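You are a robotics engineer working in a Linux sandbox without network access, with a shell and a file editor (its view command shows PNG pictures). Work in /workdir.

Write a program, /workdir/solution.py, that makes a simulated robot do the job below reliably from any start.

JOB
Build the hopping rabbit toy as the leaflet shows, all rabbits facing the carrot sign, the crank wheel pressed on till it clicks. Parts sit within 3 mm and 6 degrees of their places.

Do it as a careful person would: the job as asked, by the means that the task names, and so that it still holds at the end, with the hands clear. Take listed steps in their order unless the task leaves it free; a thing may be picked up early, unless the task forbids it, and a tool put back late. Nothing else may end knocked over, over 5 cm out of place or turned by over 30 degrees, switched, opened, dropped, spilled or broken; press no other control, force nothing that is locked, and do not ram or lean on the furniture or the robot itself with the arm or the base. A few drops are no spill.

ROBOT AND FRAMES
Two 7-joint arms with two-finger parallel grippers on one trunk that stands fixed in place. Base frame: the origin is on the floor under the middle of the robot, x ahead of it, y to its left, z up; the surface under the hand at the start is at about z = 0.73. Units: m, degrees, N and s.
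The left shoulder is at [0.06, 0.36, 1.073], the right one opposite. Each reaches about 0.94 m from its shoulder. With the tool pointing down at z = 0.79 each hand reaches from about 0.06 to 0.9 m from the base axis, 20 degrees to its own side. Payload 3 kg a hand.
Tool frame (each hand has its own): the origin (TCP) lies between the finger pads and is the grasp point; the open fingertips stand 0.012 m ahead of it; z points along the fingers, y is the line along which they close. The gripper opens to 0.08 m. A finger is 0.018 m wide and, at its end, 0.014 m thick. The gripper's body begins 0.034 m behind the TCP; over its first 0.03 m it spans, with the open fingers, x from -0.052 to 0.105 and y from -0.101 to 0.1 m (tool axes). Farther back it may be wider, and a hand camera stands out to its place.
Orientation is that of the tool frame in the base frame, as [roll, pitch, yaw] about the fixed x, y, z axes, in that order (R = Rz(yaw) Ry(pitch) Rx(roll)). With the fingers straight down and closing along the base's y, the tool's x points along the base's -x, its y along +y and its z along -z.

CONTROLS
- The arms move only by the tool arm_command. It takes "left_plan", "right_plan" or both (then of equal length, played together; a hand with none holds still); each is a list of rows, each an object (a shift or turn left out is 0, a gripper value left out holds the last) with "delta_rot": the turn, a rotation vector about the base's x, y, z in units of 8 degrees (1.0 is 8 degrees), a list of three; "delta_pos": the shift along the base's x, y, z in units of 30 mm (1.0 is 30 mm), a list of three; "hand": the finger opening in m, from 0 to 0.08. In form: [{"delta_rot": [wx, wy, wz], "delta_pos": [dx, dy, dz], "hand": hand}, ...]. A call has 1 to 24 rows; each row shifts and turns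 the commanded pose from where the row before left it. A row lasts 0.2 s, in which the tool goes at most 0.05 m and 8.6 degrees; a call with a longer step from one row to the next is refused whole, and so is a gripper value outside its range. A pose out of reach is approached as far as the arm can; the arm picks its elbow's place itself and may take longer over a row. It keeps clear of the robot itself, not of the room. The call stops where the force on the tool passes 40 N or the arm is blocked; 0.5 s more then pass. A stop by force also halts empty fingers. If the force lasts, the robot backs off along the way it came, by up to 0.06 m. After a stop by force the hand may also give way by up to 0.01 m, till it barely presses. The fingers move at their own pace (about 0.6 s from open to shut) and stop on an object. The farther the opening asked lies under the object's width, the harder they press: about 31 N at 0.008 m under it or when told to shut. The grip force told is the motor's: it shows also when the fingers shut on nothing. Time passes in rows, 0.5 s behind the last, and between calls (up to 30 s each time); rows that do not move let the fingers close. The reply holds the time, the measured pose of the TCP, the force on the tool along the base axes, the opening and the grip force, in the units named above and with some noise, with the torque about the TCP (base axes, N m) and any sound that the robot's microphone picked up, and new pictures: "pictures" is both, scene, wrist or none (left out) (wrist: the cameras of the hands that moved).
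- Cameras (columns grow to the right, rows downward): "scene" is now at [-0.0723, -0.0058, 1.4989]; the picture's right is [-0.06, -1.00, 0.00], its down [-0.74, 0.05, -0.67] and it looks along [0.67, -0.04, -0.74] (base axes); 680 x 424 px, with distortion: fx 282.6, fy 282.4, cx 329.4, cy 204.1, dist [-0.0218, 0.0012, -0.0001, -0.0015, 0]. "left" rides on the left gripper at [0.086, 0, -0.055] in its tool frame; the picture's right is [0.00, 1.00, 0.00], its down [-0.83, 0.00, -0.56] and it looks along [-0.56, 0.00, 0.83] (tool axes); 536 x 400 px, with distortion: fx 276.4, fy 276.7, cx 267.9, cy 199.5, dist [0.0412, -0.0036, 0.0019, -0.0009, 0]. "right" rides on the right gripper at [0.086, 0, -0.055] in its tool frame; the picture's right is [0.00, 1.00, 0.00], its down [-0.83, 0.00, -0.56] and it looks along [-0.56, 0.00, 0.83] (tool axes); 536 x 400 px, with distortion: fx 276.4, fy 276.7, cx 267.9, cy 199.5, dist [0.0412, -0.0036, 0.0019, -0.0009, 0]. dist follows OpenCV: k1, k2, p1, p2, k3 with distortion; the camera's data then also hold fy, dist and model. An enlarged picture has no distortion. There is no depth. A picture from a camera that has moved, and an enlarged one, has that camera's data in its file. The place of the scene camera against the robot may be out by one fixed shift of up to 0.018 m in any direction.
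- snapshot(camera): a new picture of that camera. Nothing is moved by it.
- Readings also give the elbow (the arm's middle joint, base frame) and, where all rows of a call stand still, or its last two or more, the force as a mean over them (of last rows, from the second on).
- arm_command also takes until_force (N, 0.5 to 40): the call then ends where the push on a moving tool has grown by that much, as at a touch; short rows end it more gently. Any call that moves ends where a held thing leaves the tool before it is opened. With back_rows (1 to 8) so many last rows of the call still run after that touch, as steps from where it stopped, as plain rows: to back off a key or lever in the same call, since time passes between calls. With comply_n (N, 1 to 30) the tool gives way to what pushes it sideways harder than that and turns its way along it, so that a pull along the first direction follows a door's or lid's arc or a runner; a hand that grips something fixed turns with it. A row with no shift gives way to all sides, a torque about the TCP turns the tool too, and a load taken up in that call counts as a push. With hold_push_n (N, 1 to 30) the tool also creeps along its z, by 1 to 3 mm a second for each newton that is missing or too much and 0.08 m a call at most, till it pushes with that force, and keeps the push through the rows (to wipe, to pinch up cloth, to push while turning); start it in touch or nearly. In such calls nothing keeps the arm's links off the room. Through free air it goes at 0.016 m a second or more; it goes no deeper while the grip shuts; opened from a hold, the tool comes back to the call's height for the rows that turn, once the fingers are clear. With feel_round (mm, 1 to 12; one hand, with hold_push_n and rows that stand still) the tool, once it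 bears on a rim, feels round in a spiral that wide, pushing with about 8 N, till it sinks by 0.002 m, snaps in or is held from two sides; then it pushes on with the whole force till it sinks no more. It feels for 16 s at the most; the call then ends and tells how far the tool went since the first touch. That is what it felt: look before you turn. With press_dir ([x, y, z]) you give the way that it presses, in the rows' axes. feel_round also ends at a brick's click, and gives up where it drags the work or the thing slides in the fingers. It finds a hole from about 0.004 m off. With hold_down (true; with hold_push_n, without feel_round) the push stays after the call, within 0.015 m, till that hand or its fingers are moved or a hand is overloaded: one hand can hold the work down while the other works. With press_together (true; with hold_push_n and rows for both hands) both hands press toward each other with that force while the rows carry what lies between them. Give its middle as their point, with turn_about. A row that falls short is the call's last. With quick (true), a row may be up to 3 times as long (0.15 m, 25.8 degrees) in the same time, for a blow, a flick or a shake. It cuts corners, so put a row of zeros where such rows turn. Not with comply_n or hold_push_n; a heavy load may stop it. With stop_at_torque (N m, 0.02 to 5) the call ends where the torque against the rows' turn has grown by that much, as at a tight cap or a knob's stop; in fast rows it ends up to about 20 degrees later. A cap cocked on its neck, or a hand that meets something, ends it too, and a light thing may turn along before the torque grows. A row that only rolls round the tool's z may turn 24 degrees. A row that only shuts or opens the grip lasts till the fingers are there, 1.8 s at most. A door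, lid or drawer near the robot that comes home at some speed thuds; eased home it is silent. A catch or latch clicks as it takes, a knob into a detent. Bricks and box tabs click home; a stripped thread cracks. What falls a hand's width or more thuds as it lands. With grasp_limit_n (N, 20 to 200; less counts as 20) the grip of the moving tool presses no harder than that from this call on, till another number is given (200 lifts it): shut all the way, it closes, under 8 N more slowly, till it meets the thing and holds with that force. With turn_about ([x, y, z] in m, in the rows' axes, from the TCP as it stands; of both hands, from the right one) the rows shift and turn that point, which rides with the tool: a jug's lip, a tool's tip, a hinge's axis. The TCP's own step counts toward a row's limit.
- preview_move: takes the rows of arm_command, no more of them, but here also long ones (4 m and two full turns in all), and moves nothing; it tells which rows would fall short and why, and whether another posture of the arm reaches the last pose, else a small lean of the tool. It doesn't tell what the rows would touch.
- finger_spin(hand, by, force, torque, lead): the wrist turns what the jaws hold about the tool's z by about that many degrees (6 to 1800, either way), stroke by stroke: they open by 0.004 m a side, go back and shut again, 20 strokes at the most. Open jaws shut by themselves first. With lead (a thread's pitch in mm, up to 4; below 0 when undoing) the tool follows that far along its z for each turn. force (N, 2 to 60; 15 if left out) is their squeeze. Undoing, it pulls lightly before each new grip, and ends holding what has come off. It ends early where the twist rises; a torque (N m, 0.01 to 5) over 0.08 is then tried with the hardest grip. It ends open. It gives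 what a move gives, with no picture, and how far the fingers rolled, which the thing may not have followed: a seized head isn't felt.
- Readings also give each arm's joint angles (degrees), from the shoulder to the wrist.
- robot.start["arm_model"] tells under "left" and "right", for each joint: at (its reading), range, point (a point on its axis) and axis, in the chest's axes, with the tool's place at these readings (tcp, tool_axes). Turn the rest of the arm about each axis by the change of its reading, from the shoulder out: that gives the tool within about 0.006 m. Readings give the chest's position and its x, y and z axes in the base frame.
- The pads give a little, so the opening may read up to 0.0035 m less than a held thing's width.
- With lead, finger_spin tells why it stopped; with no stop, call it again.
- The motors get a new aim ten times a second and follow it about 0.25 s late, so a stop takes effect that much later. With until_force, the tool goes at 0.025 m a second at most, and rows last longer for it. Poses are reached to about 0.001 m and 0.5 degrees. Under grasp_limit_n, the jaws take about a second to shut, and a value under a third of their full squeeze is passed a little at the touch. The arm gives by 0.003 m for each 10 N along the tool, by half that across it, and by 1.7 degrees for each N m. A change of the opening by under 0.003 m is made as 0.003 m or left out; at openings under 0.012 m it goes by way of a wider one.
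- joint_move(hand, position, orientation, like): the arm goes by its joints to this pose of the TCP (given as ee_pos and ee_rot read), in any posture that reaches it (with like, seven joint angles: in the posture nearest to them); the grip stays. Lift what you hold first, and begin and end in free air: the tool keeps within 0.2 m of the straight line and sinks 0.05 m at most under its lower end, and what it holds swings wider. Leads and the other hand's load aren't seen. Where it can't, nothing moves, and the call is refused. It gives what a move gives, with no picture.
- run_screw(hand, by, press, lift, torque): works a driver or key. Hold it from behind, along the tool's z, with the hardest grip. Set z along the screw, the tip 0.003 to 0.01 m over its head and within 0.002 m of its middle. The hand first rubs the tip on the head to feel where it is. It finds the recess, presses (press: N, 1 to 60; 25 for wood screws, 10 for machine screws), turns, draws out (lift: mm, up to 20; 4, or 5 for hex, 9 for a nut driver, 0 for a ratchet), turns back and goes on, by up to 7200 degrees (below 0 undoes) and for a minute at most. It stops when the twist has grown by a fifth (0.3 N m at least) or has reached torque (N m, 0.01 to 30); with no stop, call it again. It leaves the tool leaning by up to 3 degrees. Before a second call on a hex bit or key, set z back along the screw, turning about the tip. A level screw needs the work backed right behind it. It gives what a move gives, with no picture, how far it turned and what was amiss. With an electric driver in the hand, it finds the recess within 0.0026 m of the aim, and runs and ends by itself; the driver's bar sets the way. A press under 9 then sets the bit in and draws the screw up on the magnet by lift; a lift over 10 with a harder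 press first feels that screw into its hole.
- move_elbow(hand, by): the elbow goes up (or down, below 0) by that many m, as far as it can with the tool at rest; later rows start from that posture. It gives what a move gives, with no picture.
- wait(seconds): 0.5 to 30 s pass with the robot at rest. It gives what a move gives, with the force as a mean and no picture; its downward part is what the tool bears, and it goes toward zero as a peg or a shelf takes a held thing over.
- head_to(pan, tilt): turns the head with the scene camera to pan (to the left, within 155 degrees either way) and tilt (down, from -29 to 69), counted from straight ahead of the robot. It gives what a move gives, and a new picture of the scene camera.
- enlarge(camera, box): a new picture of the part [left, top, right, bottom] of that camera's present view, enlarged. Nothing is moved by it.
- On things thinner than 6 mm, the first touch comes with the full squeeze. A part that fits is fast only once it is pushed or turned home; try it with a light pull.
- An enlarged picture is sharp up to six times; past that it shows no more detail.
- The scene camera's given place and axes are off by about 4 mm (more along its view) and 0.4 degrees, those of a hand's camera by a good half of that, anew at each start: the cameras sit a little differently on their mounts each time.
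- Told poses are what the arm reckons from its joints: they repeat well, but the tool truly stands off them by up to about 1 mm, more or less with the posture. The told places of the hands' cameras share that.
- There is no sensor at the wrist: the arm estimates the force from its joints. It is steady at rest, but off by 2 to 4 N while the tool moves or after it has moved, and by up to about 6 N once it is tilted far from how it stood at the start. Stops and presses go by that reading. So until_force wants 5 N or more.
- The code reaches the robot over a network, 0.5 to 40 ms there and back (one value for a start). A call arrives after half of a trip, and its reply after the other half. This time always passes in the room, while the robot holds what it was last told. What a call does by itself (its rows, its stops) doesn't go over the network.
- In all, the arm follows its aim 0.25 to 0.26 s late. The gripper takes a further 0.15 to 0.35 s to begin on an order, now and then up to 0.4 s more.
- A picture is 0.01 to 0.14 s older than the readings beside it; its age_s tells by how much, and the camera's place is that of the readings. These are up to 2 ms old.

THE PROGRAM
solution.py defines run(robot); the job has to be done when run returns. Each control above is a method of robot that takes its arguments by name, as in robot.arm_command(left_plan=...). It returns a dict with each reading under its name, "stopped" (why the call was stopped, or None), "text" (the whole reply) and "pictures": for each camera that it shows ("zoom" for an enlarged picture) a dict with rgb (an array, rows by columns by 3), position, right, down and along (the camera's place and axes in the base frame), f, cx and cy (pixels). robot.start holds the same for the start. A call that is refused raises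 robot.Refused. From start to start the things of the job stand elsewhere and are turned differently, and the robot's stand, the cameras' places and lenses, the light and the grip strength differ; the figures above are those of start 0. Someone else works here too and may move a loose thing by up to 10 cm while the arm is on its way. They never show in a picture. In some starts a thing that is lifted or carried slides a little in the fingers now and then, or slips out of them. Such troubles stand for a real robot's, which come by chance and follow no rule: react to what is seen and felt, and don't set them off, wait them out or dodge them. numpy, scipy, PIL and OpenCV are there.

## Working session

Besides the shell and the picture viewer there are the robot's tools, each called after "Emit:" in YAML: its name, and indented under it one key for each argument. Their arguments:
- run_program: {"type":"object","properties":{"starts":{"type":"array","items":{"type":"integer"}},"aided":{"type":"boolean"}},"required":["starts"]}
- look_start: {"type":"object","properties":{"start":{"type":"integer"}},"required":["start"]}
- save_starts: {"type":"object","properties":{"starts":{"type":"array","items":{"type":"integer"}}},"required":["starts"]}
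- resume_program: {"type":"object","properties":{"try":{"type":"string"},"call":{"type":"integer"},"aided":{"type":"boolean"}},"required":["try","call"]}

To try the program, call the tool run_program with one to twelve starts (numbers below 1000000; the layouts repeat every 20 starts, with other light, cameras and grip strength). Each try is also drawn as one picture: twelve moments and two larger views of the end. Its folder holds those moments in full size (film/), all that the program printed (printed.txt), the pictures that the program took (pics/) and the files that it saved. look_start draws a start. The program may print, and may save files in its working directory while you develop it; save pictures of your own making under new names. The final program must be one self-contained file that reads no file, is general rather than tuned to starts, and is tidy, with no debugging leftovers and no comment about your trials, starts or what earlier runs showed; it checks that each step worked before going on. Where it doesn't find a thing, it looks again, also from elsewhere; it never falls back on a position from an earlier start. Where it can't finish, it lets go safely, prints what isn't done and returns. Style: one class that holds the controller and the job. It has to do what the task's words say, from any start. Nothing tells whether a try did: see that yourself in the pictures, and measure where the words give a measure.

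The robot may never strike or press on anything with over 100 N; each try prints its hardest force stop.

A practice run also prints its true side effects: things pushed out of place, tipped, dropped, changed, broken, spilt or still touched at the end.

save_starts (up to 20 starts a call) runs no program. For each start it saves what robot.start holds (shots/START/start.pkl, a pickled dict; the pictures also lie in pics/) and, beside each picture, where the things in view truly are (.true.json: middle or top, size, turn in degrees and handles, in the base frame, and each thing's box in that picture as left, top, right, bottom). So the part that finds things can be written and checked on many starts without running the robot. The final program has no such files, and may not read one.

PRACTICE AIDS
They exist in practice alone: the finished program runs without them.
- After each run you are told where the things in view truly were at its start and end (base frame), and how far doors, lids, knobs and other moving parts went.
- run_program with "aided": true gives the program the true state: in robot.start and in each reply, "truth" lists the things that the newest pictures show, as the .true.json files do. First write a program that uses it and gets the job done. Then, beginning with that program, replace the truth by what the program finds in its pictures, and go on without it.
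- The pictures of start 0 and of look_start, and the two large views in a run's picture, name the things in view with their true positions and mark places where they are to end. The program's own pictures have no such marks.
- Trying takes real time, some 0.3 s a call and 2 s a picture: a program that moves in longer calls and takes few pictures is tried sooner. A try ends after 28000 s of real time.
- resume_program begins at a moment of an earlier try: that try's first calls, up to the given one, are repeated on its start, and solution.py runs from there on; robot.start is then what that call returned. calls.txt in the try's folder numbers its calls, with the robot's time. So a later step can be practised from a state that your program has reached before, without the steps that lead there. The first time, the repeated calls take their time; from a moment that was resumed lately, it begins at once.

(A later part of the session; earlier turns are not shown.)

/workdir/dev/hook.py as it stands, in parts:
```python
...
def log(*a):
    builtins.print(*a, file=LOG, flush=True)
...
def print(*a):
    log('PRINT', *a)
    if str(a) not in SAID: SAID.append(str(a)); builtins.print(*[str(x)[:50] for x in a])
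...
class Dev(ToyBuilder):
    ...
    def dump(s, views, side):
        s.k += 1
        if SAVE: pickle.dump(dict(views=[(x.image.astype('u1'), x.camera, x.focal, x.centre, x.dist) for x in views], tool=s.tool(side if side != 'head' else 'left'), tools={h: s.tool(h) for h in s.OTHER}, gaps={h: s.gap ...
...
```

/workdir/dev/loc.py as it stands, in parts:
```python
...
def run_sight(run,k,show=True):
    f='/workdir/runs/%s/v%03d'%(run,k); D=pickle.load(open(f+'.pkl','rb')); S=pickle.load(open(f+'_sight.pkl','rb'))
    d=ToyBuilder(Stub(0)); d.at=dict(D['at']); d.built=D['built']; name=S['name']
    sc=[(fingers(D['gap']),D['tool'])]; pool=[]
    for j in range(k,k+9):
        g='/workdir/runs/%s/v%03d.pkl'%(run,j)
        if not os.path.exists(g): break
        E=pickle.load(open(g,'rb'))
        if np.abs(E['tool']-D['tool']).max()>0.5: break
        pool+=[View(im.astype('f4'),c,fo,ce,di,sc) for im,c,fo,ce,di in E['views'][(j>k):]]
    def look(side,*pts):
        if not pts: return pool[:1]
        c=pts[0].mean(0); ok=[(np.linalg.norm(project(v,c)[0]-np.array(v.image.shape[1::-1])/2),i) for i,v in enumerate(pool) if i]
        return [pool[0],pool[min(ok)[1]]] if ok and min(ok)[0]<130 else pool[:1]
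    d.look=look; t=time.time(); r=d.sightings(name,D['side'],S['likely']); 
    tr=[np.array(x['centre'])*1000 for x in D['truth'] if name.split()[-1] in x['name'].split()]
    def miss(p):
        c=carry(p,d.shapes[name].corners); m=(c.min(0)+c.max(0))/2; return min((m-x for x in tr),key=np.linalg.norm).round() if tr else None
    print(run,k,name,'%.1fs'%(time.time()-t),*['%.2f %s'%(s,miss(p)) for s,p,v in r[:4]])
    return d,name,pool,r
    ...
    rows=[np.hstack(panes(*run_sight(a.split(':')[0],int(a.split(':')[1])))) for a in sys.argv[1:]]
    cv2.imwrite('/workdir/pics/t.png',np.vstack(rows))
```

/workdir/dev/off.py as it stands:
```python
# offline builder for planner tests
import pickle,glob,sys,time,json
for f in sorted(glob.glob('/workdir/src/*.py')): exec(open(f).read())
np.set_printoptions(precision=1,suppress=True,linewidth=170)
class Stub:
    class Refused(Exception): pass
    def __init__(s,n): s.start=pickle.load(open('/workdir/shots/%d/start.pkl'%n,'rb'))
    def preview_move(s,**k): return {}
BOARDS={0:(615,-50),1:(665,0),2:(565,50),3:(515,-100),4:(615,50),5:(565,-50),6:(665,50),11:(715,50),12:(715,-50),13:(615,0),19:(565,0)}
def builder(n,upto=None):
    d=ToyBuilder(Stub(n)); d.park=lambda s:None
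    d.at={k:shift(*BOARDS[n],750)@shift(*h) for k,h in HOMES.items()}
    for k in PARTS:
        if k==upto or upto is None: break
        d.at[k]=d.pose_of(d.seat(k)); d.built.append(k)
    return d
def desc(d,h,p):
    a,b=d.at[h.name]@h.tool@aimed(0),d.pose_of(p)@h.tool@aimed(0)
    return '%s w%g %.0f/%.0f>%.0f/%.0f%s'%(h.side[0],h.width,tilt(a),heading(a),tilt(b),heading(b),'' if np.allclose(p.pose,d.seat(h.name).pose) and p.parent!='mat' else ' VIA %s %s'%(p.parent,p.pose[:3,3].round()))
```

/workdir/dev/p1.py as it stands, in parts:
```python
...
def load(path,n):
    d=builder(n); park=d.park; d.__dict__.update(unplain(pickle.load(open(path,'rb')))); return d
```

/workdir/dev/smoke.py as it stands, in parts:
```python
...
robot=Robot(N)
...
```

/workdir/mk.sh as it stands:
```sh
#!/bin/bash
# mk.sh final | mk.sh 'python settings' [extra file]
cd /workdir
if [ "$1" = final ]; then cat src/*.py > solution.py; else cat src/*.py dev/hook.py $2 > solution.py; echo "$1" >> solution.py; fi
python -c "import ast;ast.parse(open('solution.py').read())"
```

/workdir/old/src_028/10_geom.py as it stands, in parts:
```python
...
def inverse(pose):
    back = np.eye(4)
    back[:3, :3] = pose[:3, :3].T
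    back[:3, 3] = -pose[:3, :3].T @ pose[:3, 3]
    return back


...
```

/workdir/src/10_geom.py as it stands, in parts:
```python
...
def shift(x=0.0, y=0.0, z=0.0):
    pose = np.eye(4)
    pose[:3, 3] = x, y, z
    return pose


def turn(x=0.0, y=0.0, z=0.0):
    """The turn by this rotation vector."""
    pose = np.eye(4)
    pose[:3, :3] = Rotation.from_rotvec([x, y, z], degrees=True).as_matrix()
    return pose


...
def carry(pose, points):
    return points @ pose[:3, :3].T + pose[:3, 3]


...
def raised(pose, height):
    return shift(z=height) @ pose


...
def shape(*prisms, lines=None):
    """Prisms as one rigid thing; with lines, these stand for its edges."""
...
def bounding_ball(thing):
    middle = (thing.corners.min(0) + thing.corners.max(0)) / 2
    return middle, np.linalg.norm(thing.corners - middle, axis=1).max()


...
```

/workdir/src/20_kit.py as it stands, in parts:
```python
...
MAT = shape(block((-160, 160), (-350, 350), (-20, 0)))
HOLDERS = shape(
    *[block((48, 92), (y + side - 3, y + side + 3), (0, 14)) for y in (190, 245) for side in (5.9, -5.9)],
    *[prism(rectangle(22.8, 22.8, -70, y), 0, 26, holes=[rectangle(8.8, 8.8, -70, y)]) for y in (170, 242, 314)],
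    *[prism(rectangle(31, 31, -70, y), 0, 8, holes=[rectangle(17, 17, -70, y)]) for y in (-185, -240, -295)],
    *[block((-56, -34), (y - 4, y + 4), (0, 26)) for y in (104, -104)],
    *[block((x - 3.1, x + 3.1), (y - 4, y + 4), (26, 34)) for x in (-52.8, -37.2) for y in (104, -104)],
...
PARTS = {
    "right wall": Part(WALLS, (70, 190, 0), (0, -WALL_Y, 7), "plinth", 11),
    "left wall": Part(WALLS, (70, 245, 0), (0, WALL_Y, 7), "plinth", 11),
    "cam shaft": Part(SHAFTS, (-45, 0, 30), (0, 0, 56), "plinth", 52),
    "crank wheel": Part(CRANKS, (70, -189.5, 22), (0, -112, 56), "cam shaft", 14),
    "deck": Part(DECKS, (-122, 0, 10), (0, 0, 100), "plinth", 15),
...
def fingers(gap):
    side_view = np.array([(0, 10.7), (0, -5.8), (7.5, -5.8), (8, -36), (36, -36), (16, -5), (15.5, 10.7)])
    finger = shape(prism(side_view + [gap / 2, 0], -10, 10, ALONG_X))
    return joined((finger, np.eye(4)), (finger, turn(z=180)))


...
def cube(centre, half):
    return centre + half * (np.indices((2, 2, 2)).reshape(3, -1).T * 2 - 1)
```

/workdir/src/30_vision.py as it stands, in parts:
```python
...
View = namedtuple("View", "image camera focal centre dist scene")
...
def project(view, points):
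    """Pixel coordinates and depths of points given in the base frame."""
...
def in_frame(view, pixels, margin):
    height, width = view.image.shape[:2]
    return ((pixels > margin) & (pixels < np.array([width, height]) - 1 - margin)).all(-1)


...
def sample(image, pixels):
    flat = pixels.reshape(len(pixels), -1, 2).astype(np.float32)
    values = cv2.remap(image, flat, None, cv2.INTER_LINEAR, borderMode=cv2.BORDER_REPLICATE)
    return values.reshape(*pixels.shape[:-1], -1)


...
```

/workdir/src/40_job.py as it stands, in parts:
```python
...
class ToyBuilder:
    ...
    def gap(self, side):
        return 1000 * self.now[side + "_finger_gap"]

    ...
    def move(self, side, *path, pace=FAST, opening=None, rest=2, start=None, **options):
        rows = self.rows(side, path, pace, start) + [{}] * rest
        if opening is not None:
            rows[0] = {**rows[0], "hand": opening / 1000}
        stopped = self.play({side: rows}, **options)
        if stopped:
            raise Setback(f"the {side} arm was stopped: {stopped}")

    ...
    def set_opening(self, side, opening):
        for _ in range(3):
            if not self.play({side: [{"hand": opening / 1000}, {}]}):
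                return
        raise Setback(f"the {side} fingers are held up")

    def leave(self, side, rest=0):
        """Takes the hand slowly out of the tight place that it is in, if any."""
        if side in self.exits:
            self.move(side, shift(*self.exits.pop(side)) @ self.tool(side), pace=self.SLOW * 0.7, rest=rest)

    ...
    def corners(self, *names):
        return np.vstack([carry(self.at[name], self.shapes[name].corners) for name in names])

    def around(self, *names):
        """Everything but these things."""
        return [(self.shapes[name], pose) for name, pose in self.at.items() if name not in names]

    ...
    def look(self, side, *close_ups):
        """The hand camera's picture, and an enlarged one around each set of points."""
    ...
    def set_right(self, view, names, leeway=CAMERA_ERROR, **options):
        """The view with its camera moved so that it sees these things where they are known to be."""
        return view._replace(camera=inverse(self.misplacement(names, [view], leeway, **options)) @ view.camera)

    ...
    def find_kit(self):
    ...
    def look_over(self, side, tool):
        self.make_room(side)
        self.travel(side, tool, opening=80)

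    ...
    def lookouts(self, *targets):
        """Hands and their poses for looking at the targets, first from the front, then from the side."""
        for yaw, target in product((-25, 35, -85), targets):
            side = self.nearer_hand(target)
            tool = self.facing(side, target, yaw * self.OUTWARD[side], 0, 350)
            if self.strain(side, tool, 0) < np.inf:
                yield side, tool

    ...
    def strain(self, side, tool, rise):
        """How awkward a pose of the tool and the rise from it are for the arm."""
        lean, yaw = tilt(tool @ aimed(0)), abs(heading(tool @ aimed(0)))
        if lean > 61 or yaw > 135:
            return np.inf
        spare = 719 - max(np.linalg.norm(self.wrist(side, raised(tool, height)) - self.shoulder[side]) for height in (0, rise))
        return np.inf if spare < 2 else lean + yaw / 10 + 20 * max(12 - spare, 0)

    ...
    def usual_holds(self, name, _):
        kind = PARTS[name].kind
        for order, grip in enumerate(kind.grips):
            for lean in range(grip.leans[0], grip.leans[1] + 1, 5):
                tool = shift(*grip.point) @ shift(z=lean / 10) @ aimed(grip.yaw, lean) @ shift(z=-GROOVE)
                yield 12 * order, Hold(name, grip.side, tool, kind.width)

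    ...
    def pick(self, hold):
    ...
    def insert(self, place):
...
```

```bash
cd /workdir
cat > dev/x63.py <<'E'

# dataset: each part is dropped near its home; views from three lookouts are stored
def MAIN(d):
    rng=np.random.default_rng(int(d.robot.start['pictures']['scene']['rgb'].sum())); d.find_kit()
    names=list(PARTS); order=[names[i] for i in (rng.integers(8,11),rng.integers(5,8),11,rng.integers(0,2),3,4,2)]
    order.insert(4,rng.choice([n for n in names[5:8] if n not in order])); order.insert(5,rng.choice([n for n in names[8:11] if n not in order]))
    for k,name in enumerate(order):
        name=str(name)
        try:
            hold=min((h for c,h in d.usual_holds(name,None)),key=lambda h:d.strain(h.side,d.at[name]@h.tool,60)); side=hold.side
            log('== DROP',name); d.pick(hold); d.leave(side)
            d.move(side,shift(*rng.uniform(-18,18,2),rng.uniform(0,45))@d.tool(side)@turn(*rng.uniform(-9,9,3)))
            last=d.at[name]; d.hold=None
            d.set_opening(side,min(80,hold.width+25)); d.move(side,raised(d.tool(side),60))
        except Setback as e:
            log('SETBACK',e); d.hold=None; d.leave(side); continue
        home=d.at['mat']@shift(*d.homes[name]); shots=[]; centre=None
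        for side,tool in d.lookouts(np.r_[home[:2,3],750]):
            try: d.look_over(side,tool)
            except Setback as e: log('SETBACK',e); continue
            d.look(side); mid=carry(home,bounding_ball(d.shapes[name])[0]); word=name.split()[0 if 'rabbit' in name else -1]
            T=[t for t in d.robot.truth if word in t['name'].split()]
            known=[np.mean([d.corners(o).min(0),d.corners(o).max(0)],0) for o in PARTS if o!=name and PARTS[o].kind is PARTS[name].kind and o not in order[:k]]+[c for o,c in getattr(d,'fell',{}).items() if PARTS[o].kind is PARTS[name].kind and o!=name]
            if 'rabbit' in name: known=[]
            T=sorted(T,key=lambda t:-min([np.linalg.norm(np.array(t['centre'])*1000-c) for c in known]+[999]))
            if not T: continue
            centre=np.array(T[0]['centre'])*1000; r=bounding_ball(d.shapes[name])[1]
            views=d.look(side,cube(centre+rng.uniform(-6,6,3),0.8*r+18))
            shots.append(dict(side=side,tool=d.tool(side),gap=d.gap(side),truth=T[0],views=[(x.image.astype('u1'),x.camera,x.focal,x.centre,x.dist) for x in views]))
        if shots:
            d.fell={**getattr(d,'fell',{}),name:centre}
            pickle.dump(dict(name=name,last=last,at=dict(d.at),homes=d.homes,mount=d.mount,shots=shots,truth=d.robot.truth),open('drop_%d.pkl'%k,'wb'))
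            log('FELL',name,(centre-d.at['mat'][:3,3]).round(),shots[-1]['truth'])
        d.at[name]=shift(0,0,-500)
E
./mk.sh "SAVE=False" dev/x63.py && python dev/smoke.py 12 q | tail -5
```

```text
built 1 calls 221 clock 248.50000000000017
```

Emit:
run_program:
  starts: [60,61,62,63,64,65]
  aided: true

```text
start 60: the program ran to its end; ended at 227 s after 186 calls; force stops 0; side effects: none; picture: runs/044_start60/film.png
truly, at the start (base frame, m): end wall middle [0.685, 0.14, 0.804], turned -90.0 degrees; end wall middle [0.685, 0.195, 0.804], turned -90.0 degrees; cam shaft middle [0.57, -0.057, 0.779], turned -146.0 degrees; grass deck middle [0.493, -0.05, 0.765], turned -90.0 degrees; guide block middle [0.545, -0.235, 0.763], turned -90.0 degrees; white hopping rabbit middle [0.545, 0.12, 0.807], turned -90.0 degrees; guide block middle [0.545, -0.29, 0.763], turned -90.0 degrees; pink hopping rabbit middle [0.545, 0.192, 0.807], turned -90.0 degrees; guide block middle [0.545, -0.345, 0.763], turned -90.0 degrees; yellow hopping rabbit middle [0.545, 0.264, 0.807], turned -90.0 degrees; carrot sign middle [0.685, -0.34, 0.787], turned -90.0 degrees; crank wheel middle [0.685, -0.26, 0.772], turned 163.0 degrees; cam toy board middle [0.615, -0.05, 0.757], turned -90.0 degrees; toy plinth middle [0.675, -0.05, 0.759], turned -90.0 degrees
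truly, at the end (base frame, m): end wall middle [0.685, 0.14, 0.804], turned -90.0 degrees; end wall middle [0.687, 0.201, 0.767], turned -90.0 degrees; cam shaft middle [0.578, -0.061, 0.767], turned 174.0 degrees; grass deck middle [0.491, -0.034, 0.765], turned -85.0 degrees; guide block middle [0.545, -0.235, 0.763], turned -90.0 degrees; white hopping rabbit middle [0.545, 0.12, 0.807], turned -90.0 degrees; guide block middle [0.542, -0.265, 0.764], turned 104.0 degrees; pink hopping rabbit middle [0.545, 0.193, 0.807], turned -90.0 degrees; guide block middle [0.545, -0.345, 0.763], turned -90.0 degrees; yellow hopping rabbit middle [0.542, 0.233, 0.827], turned -88.0 degrees; carrot sign middle [0.729, -0.352, 0.752], turned -115.0 degrees; crank wheel middle [0.674, -0.198, 0.769], turned -13.0 degrees; cam toy board middle [0.615, -0.05, 0.757], turned -90.0 degrees; toy plinth middle [0.675, -0.05, 0.759], turned -90.0 degrees; cam toy leaflet middle [0.932, -0.078, 0.863], turned -78.0 degrees
built 1 calls 186 clock 227.3

start 61: the program ran to its end; ended at 259 s after 219 calls; force stops 0; side effects: none; picture: runs/044_start61/film.png
truly, at the start (base frame, m): end wall middle [0.735, 0.19, 0.804], turned -90.0 degrees; end wall middle [0.735, 0.245, 0.804], turned -90.0 degrees; cam shaft middle [0.62, -0.007, 0.779], turned -146.0 degrees; grass deck middle [0.543, 0.0, 0.765], turned -90.0 degrees; guide block middle [0.595, -0.185, 0.763], turned -90.0 degrees; white hopping rabbit middle [0.595, 0.17, 0.807], turned -90.0 degrees; guide block middle [0.595, -0.24, 0.763], turned -90.0 degrees; pink hopping rabbit middle [0.595, 0.242, 0.807], turned -90.0 degrees; guide block middle [0.595, -0.295, 0.763], turned -90.0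 degrees; yellow hopping rabbit middle [0.595, 0.314, 0.807], turned -90.0 degrees; carrot sign middle [0.735, -0.29, 0.787], turned -90.0 degrees; crank wheel middle [0.735, -0.21, 0.772], turned 163.0 degrees; cam toy board middle [0.665, 0.0, 0.757], turned -90.0 degrees; toy plinth middle [0.725, 0.0, 0.759], turned -90.0 degrees
truly, at the end (base frame, m): end wall middle [0.742, 0.221, 0.809], turned -90.0 degrees; end wall middle [0.735, 0.248, 0.804], turned -90.0 degrees; cam shaft middle [0.631, 0.002, 0.773], turned 63.0 degrees; grass deck middle [0.536, 0.006, 0.765], turned -81.0 degrees; guide block middle [0.595, -0.213, 0.764], turned -90.0 degrees; white hopping rabbit middle [0.535, 0.106, 0.774], turned -15.0 degrees; guide block middle [0.595, -0.241, 0.763], turned -90.0 degrees; pink hopping rabbit middle [0.545, 0.195, 0.754], turned -34.0 degrees; guide block middle [0.599, -0.295, 0.765], turned -90.0 degrees; yellow hopping rabbit middle [0.595, 0.314, 0.807], turned -90.0 degrees; carrot sign middle [0.723, -0.299, 0.765], turned -95.0 degrees; crank wheel middle [0.742, -0.226, 0.769], turned 157.0 degrees; cam toy board middle [0.665, 0.0, 0.757], turned -90.0 degrees; toy plinth middle [0.725, 0.0, 0.759], turned -90.0 degrees; cam toy leaflet middle [0.973, 0.02, 0.863], turned -89.0 degrees
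built 1 calls 219 clock 259.3

start 62: the program ran to its end; ended at 226 s after 189 calls; force stops 0; side effects: none; picture: runs/044_start62/film.png
truly, at the start (base frame, m): end wall middle [0.635, 0.24, 0.804], turned -90.0 degrees; end wall middle [0.635, 0.295, 0.804], turned -90.0 degrees; cam shaft middle [0.52, 0.043, 0.779], turned -146.0 degrees; grass deck middle [0.443, 0.05, 0.765], turned -90.0 degrees; guide block middle [0.495, -0.135, 0.763], turned -90.0 degrees; white hopping rabbit middle [0.495, 0.22, 0.807], turned -90.0 degrees; guide block middle [0.495, -0.19, 0.763], turned -90.0 degrees; pink hopping rabbit middle [0.495, 0.292, 0.807], turned -90.0 degrees; guide block middle [0.495, -0.245, 0.763], turned -90.0 degrees; yellow hopping rabbit middle [0.495, 0.364, 0.807], turned -90.0 degrees; carrot sign middle [0.635, -0.24, 0.787], turned -90.0 degrees; crank wheel middle [0.635, -0.159, 0.772], turned 163.0 degrees; toy plinth middle [0.625, 0.05, 0.759], turned -90.0 degrees; cam toy board middle [0.565, 0.05, 0.757], turned -90.0 degrees; cam toy leaflet middle [0.898, 0.012, 0.863], turned -91.0 degrees
truly, at the end (base frame, m): end wall middle [0.635, 0.24, 0.804], turned -90.0 degrees; end wall middle [0.622, 0.317, 0.764], turned 90.0 degrees; cam shaft middle [0.517, 0.052, 0.767], turned 149.0 degrees; grass deck middle [0.447, 0.058, 0.765], turned -93.0 degrees; guide block middle [0.507, -0.129, 0.771], turned -98.0 degrees; white hopping rabbit middle [0.495, 0.22, 0.807], turned -90.0 degrees; guide block middle [0.535, -0.2, 0.761], turned -95.0 degrees; pink hopping rabbit middle [0.495, 0.292, 0.807], turned -90.0 degrees; guide block middle [0.495, -0.245, 0.763], turned -90.0 degrees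; yellow hopping rabbit middle [0.495, 0.364, 0.807], turned -90.0 degrees; carrot sign middle [0.64, -0.276, 0.76], turned -107.0 degrees; crank wheel middle [0.531, -0.164, 0.772], turned -177.0 degrees; cam toy board middle [0.565, 0.05, 0.757], turned -90.0 degrees; toy plinth middle [0.625, 0.05, 0.759], turned -90.0 degrees; cam toy leaflet middle [0.898, 0.012, 0.863], turned -91.0 degrees
built 1 calls 189 clock 226.4

start 63: the program ran to its end; ended at 264 s after 209 calls; force stops 0; side effects: none; picture: runs/044_start63/film.png
truly, at the start (base frame, m): end wall middle [0.585, 0.09, 0.804], turned -90.0 degrees; end wall middle [0.585, 0.145, 0.804], turned -90.0 degrees; cam shaft middle [0.47, -0.107, 0.779], turned -146.0 degrees; grass deck middle [0.393, -0.1, 0.765], turned -90.0 degrees; guide block middle [0.445, -0.285, 0.763], turned -90.0 degrees; white hopping rabbit middle [0.445, 0.07, 0.807], turned -90.0 degrees; guide block middle [0.445, -0.34, 0.763], turned -90.0 degrees; pink hopping rabbit middle [0.445, 0.142, 0.807], turned -90.0 degrees; guide block middle [0.445, -0.395, 0.763], turned -90.0 degrees; yellow hopping rabbit middle [0.445, 0.214, 0.807], turned -90.0 degrees; carrot sign middle [0.585, -0.39, 0.787], turned -90.0 degrees; crank wheel middle [0.585, -0.31, 0.772], turned 163.0 degrees; toy plinth middle [0.575, -0.1, 0.759], turned -90.0 degrees; cam toy board middle [0.515, -0.1, 0.757], turned -90.0 degrees; cam toy leaflet middle [0.817, -0.119, 0.863], turned -96.0 degrees
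truly, at the end (base frame, m): end wall middle [0.585, 0.09, 0.804], turned -90.0 degrees; end wall middle [0.583, 0.15, 0.768], turned -90.0 degrees; cam shaft middle [0.458, -0.119, 0.782], turned -12.0 degrees; grass deck middle [0.409, -0.094, 0.765], turned -90.0 degrees; guide block middle [0.43, -0.248, 0.761], turned -67.0 degrees; white hopping rabbit middle [0.445, 0.07, 0.807], turned -90.0 degrees; guide block middle [0.445, -0.34, 0.763], turned -90.0 degrees; pink hopping rabbit middle [0.445, 0.142, 0.807], turned -90.0 degrees; guide block middle [0.491, -0.387, 0.761], turned -89.0 degrees; yellow hopping rabbit middle [0.446, 0.324, 0.734], turned 119.0 degrees; carrot sign middle [0.608, -0.439, 0.76], turned -82.0 degrees; crank wheel middle [0.588, -0.319, 0.776], turned -139.0 degrees; cam toy board middle [0.515, -0.1, 0.757], turned -90.0 degrees; toy plinth middle [0.575, -0.1, 0.759], turned -90.0 degrees; cam toy leaflet middle [0.817, -0.119, 0.863], turned -96.0 degrees
built 1 calls 209 clock 263.6

start 64: the program ran to its end; ended at 257 s after 207 calls; force stops 0; side effects: none; picture: runs/044_start64/film.png
truly, at the start (base frame, m): end wall middle [0.685, 0.24, 0.804], turned -90.0 degrees; end wall middle [0.685, 0.295, 0.804], turned -90.0 degrees; cam shaft middle [0.57, 0.043, 0.779], turned -146.0 degrees; grass deck middle [0.493, 0.05, 0.765], turned -90.0 degrees; guide block middle [0.545, -0.135, 0.763], turned -90.0 degrees; white hopping rabbit middle [0.545, 0.22, 0.807], turned -90.0 degrees; guide block middle [0.545, -0.19, 0.763], turned -90.0 degrees; pink hopping rabbit middle [0.545, 0.292, 0.807], turned -90.0 degrees; guide block middle [0.545, -0.245, 0.763], turned -90.0 degrees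; yellow hopping rabbit middle [0.545, 0.364, 0.807], turned -90.0 degrees; carrot sign middle [0.685, -0.24, 0.787], turned -90.0 degrees; crank wheel middle [0.685, -0.16, 0.772], turned 163.0 degrees; toy plinth middle [0.675, 0.05, 0.759], turned -90.0 degrees; cam toy board middle [0.615, 0.05, 0.757], turned -90.0 degrees; cam toy leaflet middle [0.94, 0.03, 0.863], turned -95.0 degrees
truly, at the end (base frame, m): end wall middle [0.658, 0.279, 0.805], turned -100.0 degrees; end wall middle [0.685, 0.298, 0.804], turned -90.0 degrees; cam shaft middle [0.596, 0.023, 0.767], turned 172.0 degrees; grass deck middle [0.482, 0.046, 0.765], turned -98.0 degrees; guide block middle [0.586, -0.128, 0.761], turned -83.0 degrees; white hopping rabbit middle [0.545, 0.22, 0.807], turned -90.0 degrees; guide block middle [0.579, -0.195, 0.763], turned -108.0 degrees; pink hopping rabbit middle [0.545, 0.292, 0.807], turned -90.0 degrees; guide block middle [0.545, -0.245, 0.763], turned -90.0 degrees; yellow hopping rabbit middle [0.583, 0.367, 0.754], turned -152.0 degrees; carrot sign middle [0.722, -0.246, 0.76], turned -89.0 degrees; crank wheel middle [0.665, -0.103, 0.769], turned -87.0 degrees; cam toy board middle [0.615, 0.05, 0.757], turned -90.0 degrees; toy plinth middle [0.675, 0.05, 0.759], turned -90.0 degrees; cam toy leaflet middle [0.94, 0.03, 0.863], turned -95.0 degrees
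built 1 calls 207 clock 256.6

start 65: the program ran to its end; ended at 263 s after 221 calls; force stops 0; side effects: none; picture: runs/044_start65/film.png
truly, at the start (base frame, m): end wall middle [0.635, 0.14, 0.804], turned -90.0 degrees; end wall middle [0.635, 0.195, 0.804], turned -90.0 degrees; cam shaft middle [0.52, -0.057, 0.779], turned -146.0 degrees; grass deck middle [0.443, -0.05, 0.765], turned -90.0 degrees; guide block middle [0.495, -0.235, 0.763], turned -90.0 degrees; white hopping rabbit middle [0.495, 0.12, 0.807], turned -90.0 degrees; guide block middle [0.495, -0.29, 0.763], turned -90.0 degrees; pink hopping rabbit middle [0.495, 0.192, 0.807], turned -90.0 degrees; guide block middle [0.495, -0.345, 0.763], turned -90.0 degrees; yellow hopping rabbit middle [0.495, 0.264, 0.807], turned -90.0 degrees; carrot sign middle [0.635, -0.34, 0.787], turned -90.0 degrees; crank wheel middle [0.635, -0.259, 0.772], turned 163.0 degrees; toy plinth middle [0.625, -0.05, 0.759], turned -90.0 degrees; cam toy board middle [0.565, -0.05, 0.757], turned -90.0 degrees; cam toy leaflet middle [0.885, 0.056, 0.863], turned -95.0 degrees
truly, at the end (base frame, m): end wall middle [0.631, 0.114, 0.768], turned -90.0 degrees; end wall middle [0.635, 0.195, 0.804], turned -90.0 degrees; cam shaft middle [0.505, -0.07, 0.778], turned 60.0 degrees; grass deck middle [0.431, -0.063, 0.765], turned -89.0 degrees; guide block middle [0.484, -0.242, 0.771], turned -86.0 degrees; white hopping rabbit middle [0.495, 0.12, 0.807], turned -90.0 degrees; guide block middle [0.459, -0.297, 0.761], turned -46.0 degrees; pink hopping rabbit middle [0.555, 0.27, 0.754], turned 43.0 degrees; guide block middle [0.495, -0.345, 0.763], turned -90.0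 degrees; yellow hopping rabbit middle [0.447, 0.176, 0.754], turned 11.0 degrees; carrot sign middle [0.669, -0.302, 0.752], turned -4.0 degrees; crank wheel middle [0.635, -0.264, 0.772], turned -176.0 degrees; cam toy board middle [0.565, -0.05, 0.757], turned -90.0 degrees; toy plinth middle [0.625, -0.05, 0.759], turned -90.0 degrees
built 1 calls 221 clock 262.9
```

```bash
cd /workdir && grep -ah 'SETBACK' runs/044*/log.txt | sort | uniq -c; cat > dev/dm.py <<'E'
# montage of the drop dataset: dm.py 'glob' [shot]
import sys,glob,pickle,cv2,numpy as np
P=[]; k=int(sys.argv[2]) if len(sys.argv)>2 else 0
for f in sorted(glob.glob('/workdir/runs/'+sys.argv[1]+'/drop_*.pkl')):
    D=pickle.load(open(f,'rb')); s=D['shots'][min(k,len(D['shots'])-1)]; im=s['views'][-1][0][::-1,::-1,::-1]; im=cv2.resize(im,(240,180),interpolation=cv2.INTER_AREA).copy()
    cv2.putText(im,'%s:%s t%d'%(f.split('start')[1].split('/')[0],f[-5],s['truth']['tilt']),(3,14),0,0.5,(0,255,255),1); P.append(im)
while len(P)%7: P.append(P[0]*0)
cv2.imwrite('/workdir/pics/t.png',np.vstack([np.hstack(P[i:i+7]) for i in range(0,len(P),7)])); print(len(P))
E
python dev/dm.py '044*'
```

```text
      3 SETBACK the pink rabbit is not where it should be
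      1 SETBACK the right arm was stopped: stopped in row 7 (right hand): the force on the tool changed by as much as was asked; the commanded pose now lies on the row's line, as far along as the tool got
      2 SETBACK the white rabbit is not where it should be
49
```

View /workdir/pics/t.png

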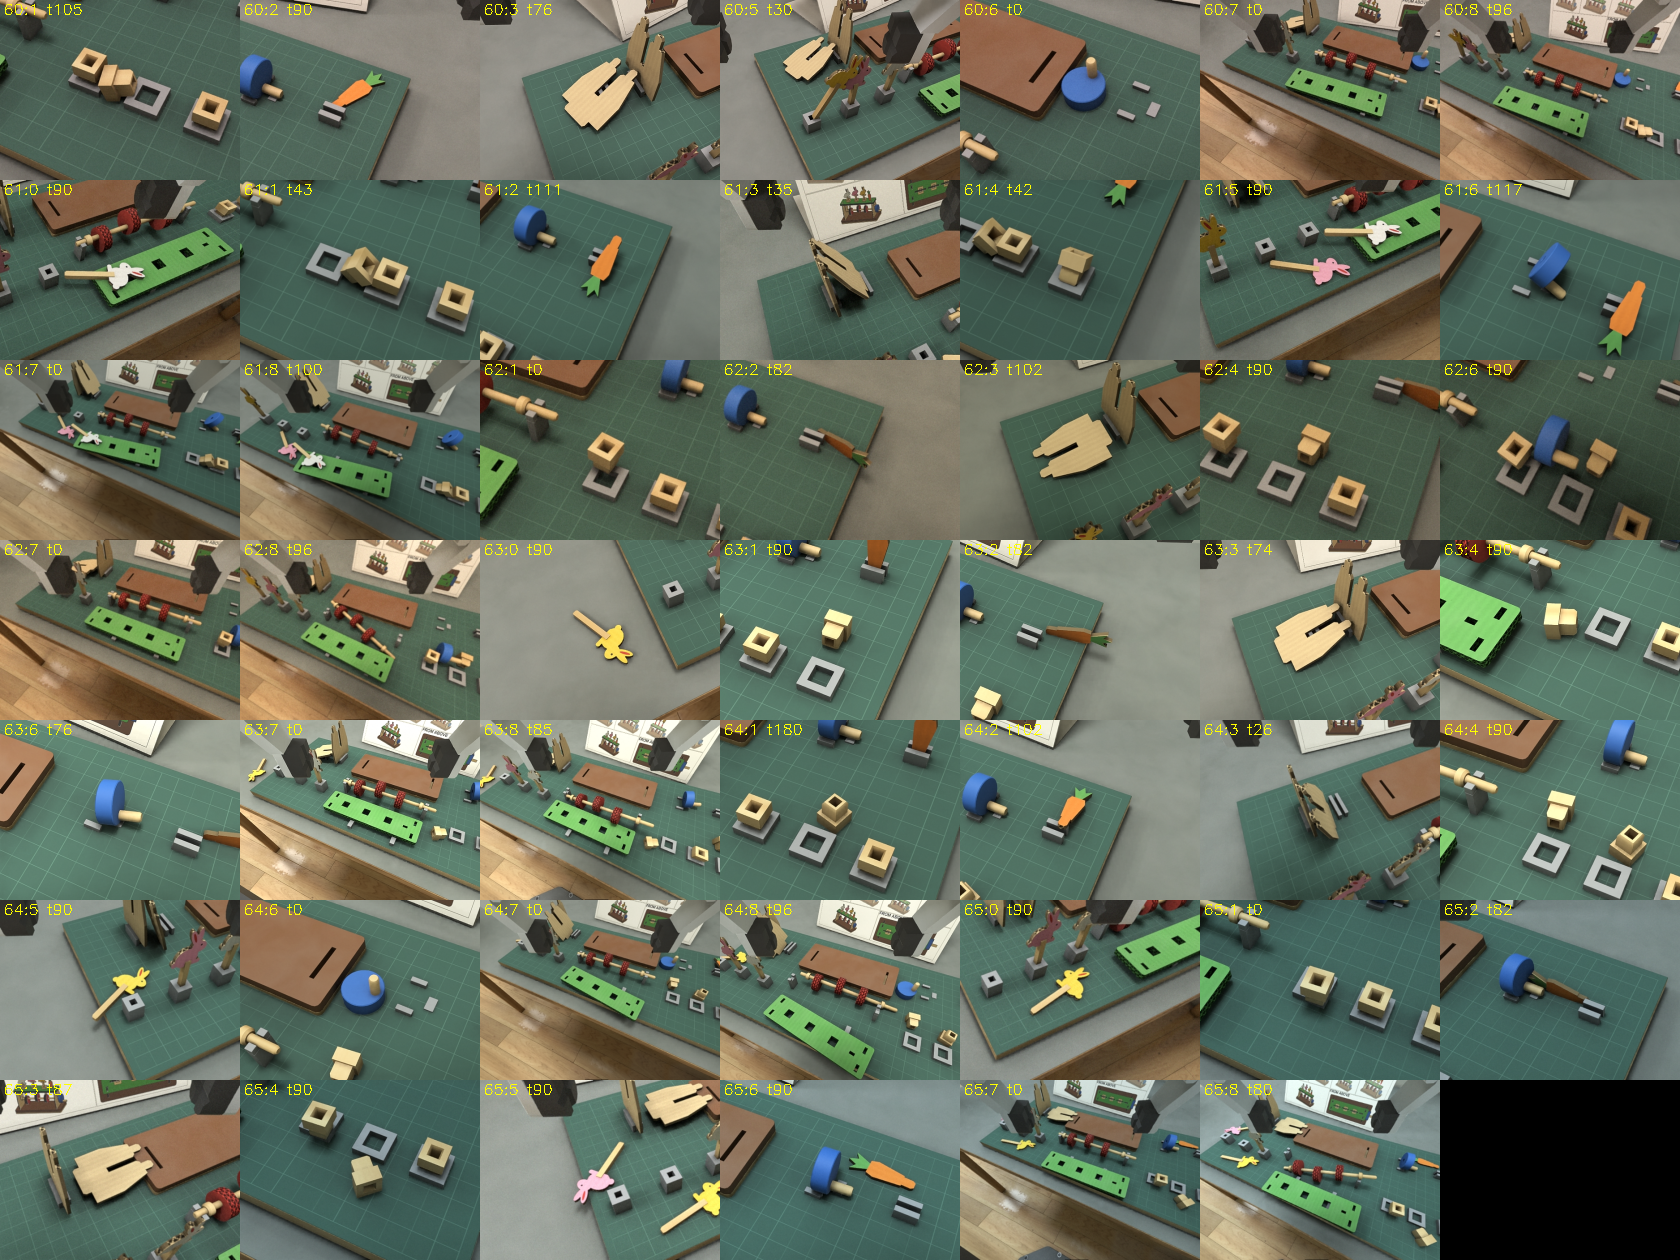

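```bash
cd /workdir && cat > dev/sil.py <<'E'
def overhead(view, mat, cell=1.5):
    """The view of the mat and the table beside it, redrawn as if the camera looked straight down."""
    eye = carry(inverse(mat), view.camera[:3, 3])
    x, y = np.meshgrid(np.arange(-195, 200, cell), np.arange(600, -600, -cell))
    pixels = project(view, carry(mat, np.dstack([x, y, 0 * x])))[0]
    image = np.where(in_frame(view, pixels, 0)[..., None], sample(view.image, pixels), np.nan)
    centre = (eye[:2] - [x[0, 0], y[0, 0]]) * [1, -1] / cell
    return View(image, mat @ shift(*eye) @ turn(x=180), np.full(2, eye[2] / cell), centre, np.zeros(5), view.scene)


def covered(view, scene, margin=0):
    """The pixels within the margin of the scene's solids."""
    mask = np.zeros(view.image.shape[:2], np.uint8)
    for thing, pose in scene:
        for body in thing.prisms:
            corners = np.array([(*corner, z) for corner in body.rings[0] for z in (body.low, body.high)])
            cv2.fillConvexPoly(mask, cv2.convexHull(project(view, carry(pose @ body.frame, corners))[0].round().astype(np.int32)), 1)
    return cv2.dilate(mask, np.ones((2 * margin + 1,) * 2)) > 0


def oddness(view, mat, plain, others):
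    """An overhead view that is 1 where something unknown shows, -1 on the bare mat or table, and 0 where it cannot tell."""
    view = overhead(view, mat)
    light = np.log(view.image + 10)
    tint = light[..., [0, 2]] - light[..., 1:2]
    known = np.isfinite(light[..., 0]) & ~covered(view, [*others, *view.scene], 2)
    holders = covered(view, [(HOLDERS, mat)], 1)
    layers = [covered(view, [each], 1) for each in (*plain, (MAT, mat))]
    layers.append(~covered(view, [(MAT, mat @ np.diag([0.98, 0.99, 1, 1]))]) | holders)
    bare = known & ~np.any([holders, *layers[:-2]], 0)
    distance, taken = np.full(known.shape, 9.0), ~known
    for layer in layers:
        if (layer & ~taken).any():
            middle = np.median(light[layer & ~taken], 0)
            away = np.linalg.norm(tint - (middle[[0, 2]] - middle[1]), axis=2)
            away = np.maximum(away, (light - middle).mean(2) * bare * GLARE)
            distance[layer] = np.minimum(distance, away)[layer]
        taken |= layer
    odd = np.clip((np.where(known, distance, 0) - THR) / 0.05, -1, 1)
    return view._replace(image=np.where(bare, odd, np.maximum(odd, 0)).astype(np.float32))
THR,GLARE=0.2,0.3
E
cat > dev/s1.py <<'E'
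exec(open('/workdir/dev/off.py').read()); import cv2
exec(open('/workdir/dev/sil.py').read())
def case(f):
    D=pickle.load(open(f,'rb')); d=ToyBuilder(Stub(0)); d.at={k:v for k,v in D['at'].items() if v[2,3]>0}; d.mount=D['mount']; d.homes=D['homes']; name=D['name']
    k=int(f[-5]); found=FOUNDS.get(f.split('/')[-2],{})
    for n,(j,p) in found.items():
        if j<k and p is not None: d.at[n]=p
    d.at[name]=D['last']; V=[]
    for s in D['shots']:
        vs=[View(im.astype('f4'),c,fo,ce,di,[(fingers(s['gap']),s['tool'])]) for im,c,fo,ce,di in s['views']]
        cam=d.set_right(vs[0],[o for o in d.at if o!=name],least=0).camera; V.append([v._replace(camera=cam) for v in vs])
    return d,name,V,D
import os
FOUNDS=pickle.load(open('/workdir/dev/founds.pkl','rb')) if os.path.exists('/workdir/dev/founds.pkl') else {}
def odd_of(d,name,v):
    plain=[n for n in ('deck','plinth') if n!=name and n in d.at]
    return oddness(v,d.at['mat'],[(d.shapes[n],d.at[n]) for n in plain],d.around(name,'mat',*plain))
if __name__=='__main__':
    P=[]
    for a in sys.argv[1:]:
        s,k=a.split(':'); d,name,V,D=case(glob.glob('/workdir/runs/04*_start%s/drop_%s.pkl'%(s,k))[0])
        for v in V[:1]:
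            t=time.time(); o=odd_of(d,name,v[0]); print(time.time()-t)
            P+=[np.nan_to_num(overhead(v[0],d.at['mat']).image)[...,::-1].astype('u1'),np.dstack([(o.image*127+128).astype('u1')]*3)]
    im=np.hstack(P); cv2.imwrite('/workdir/pics/t.png',im)
E
python dev/s1.py 61:0 60:1 63:0
```

```text
0.10470175743103027
0.09041953086853027
0.08495044708251953
```

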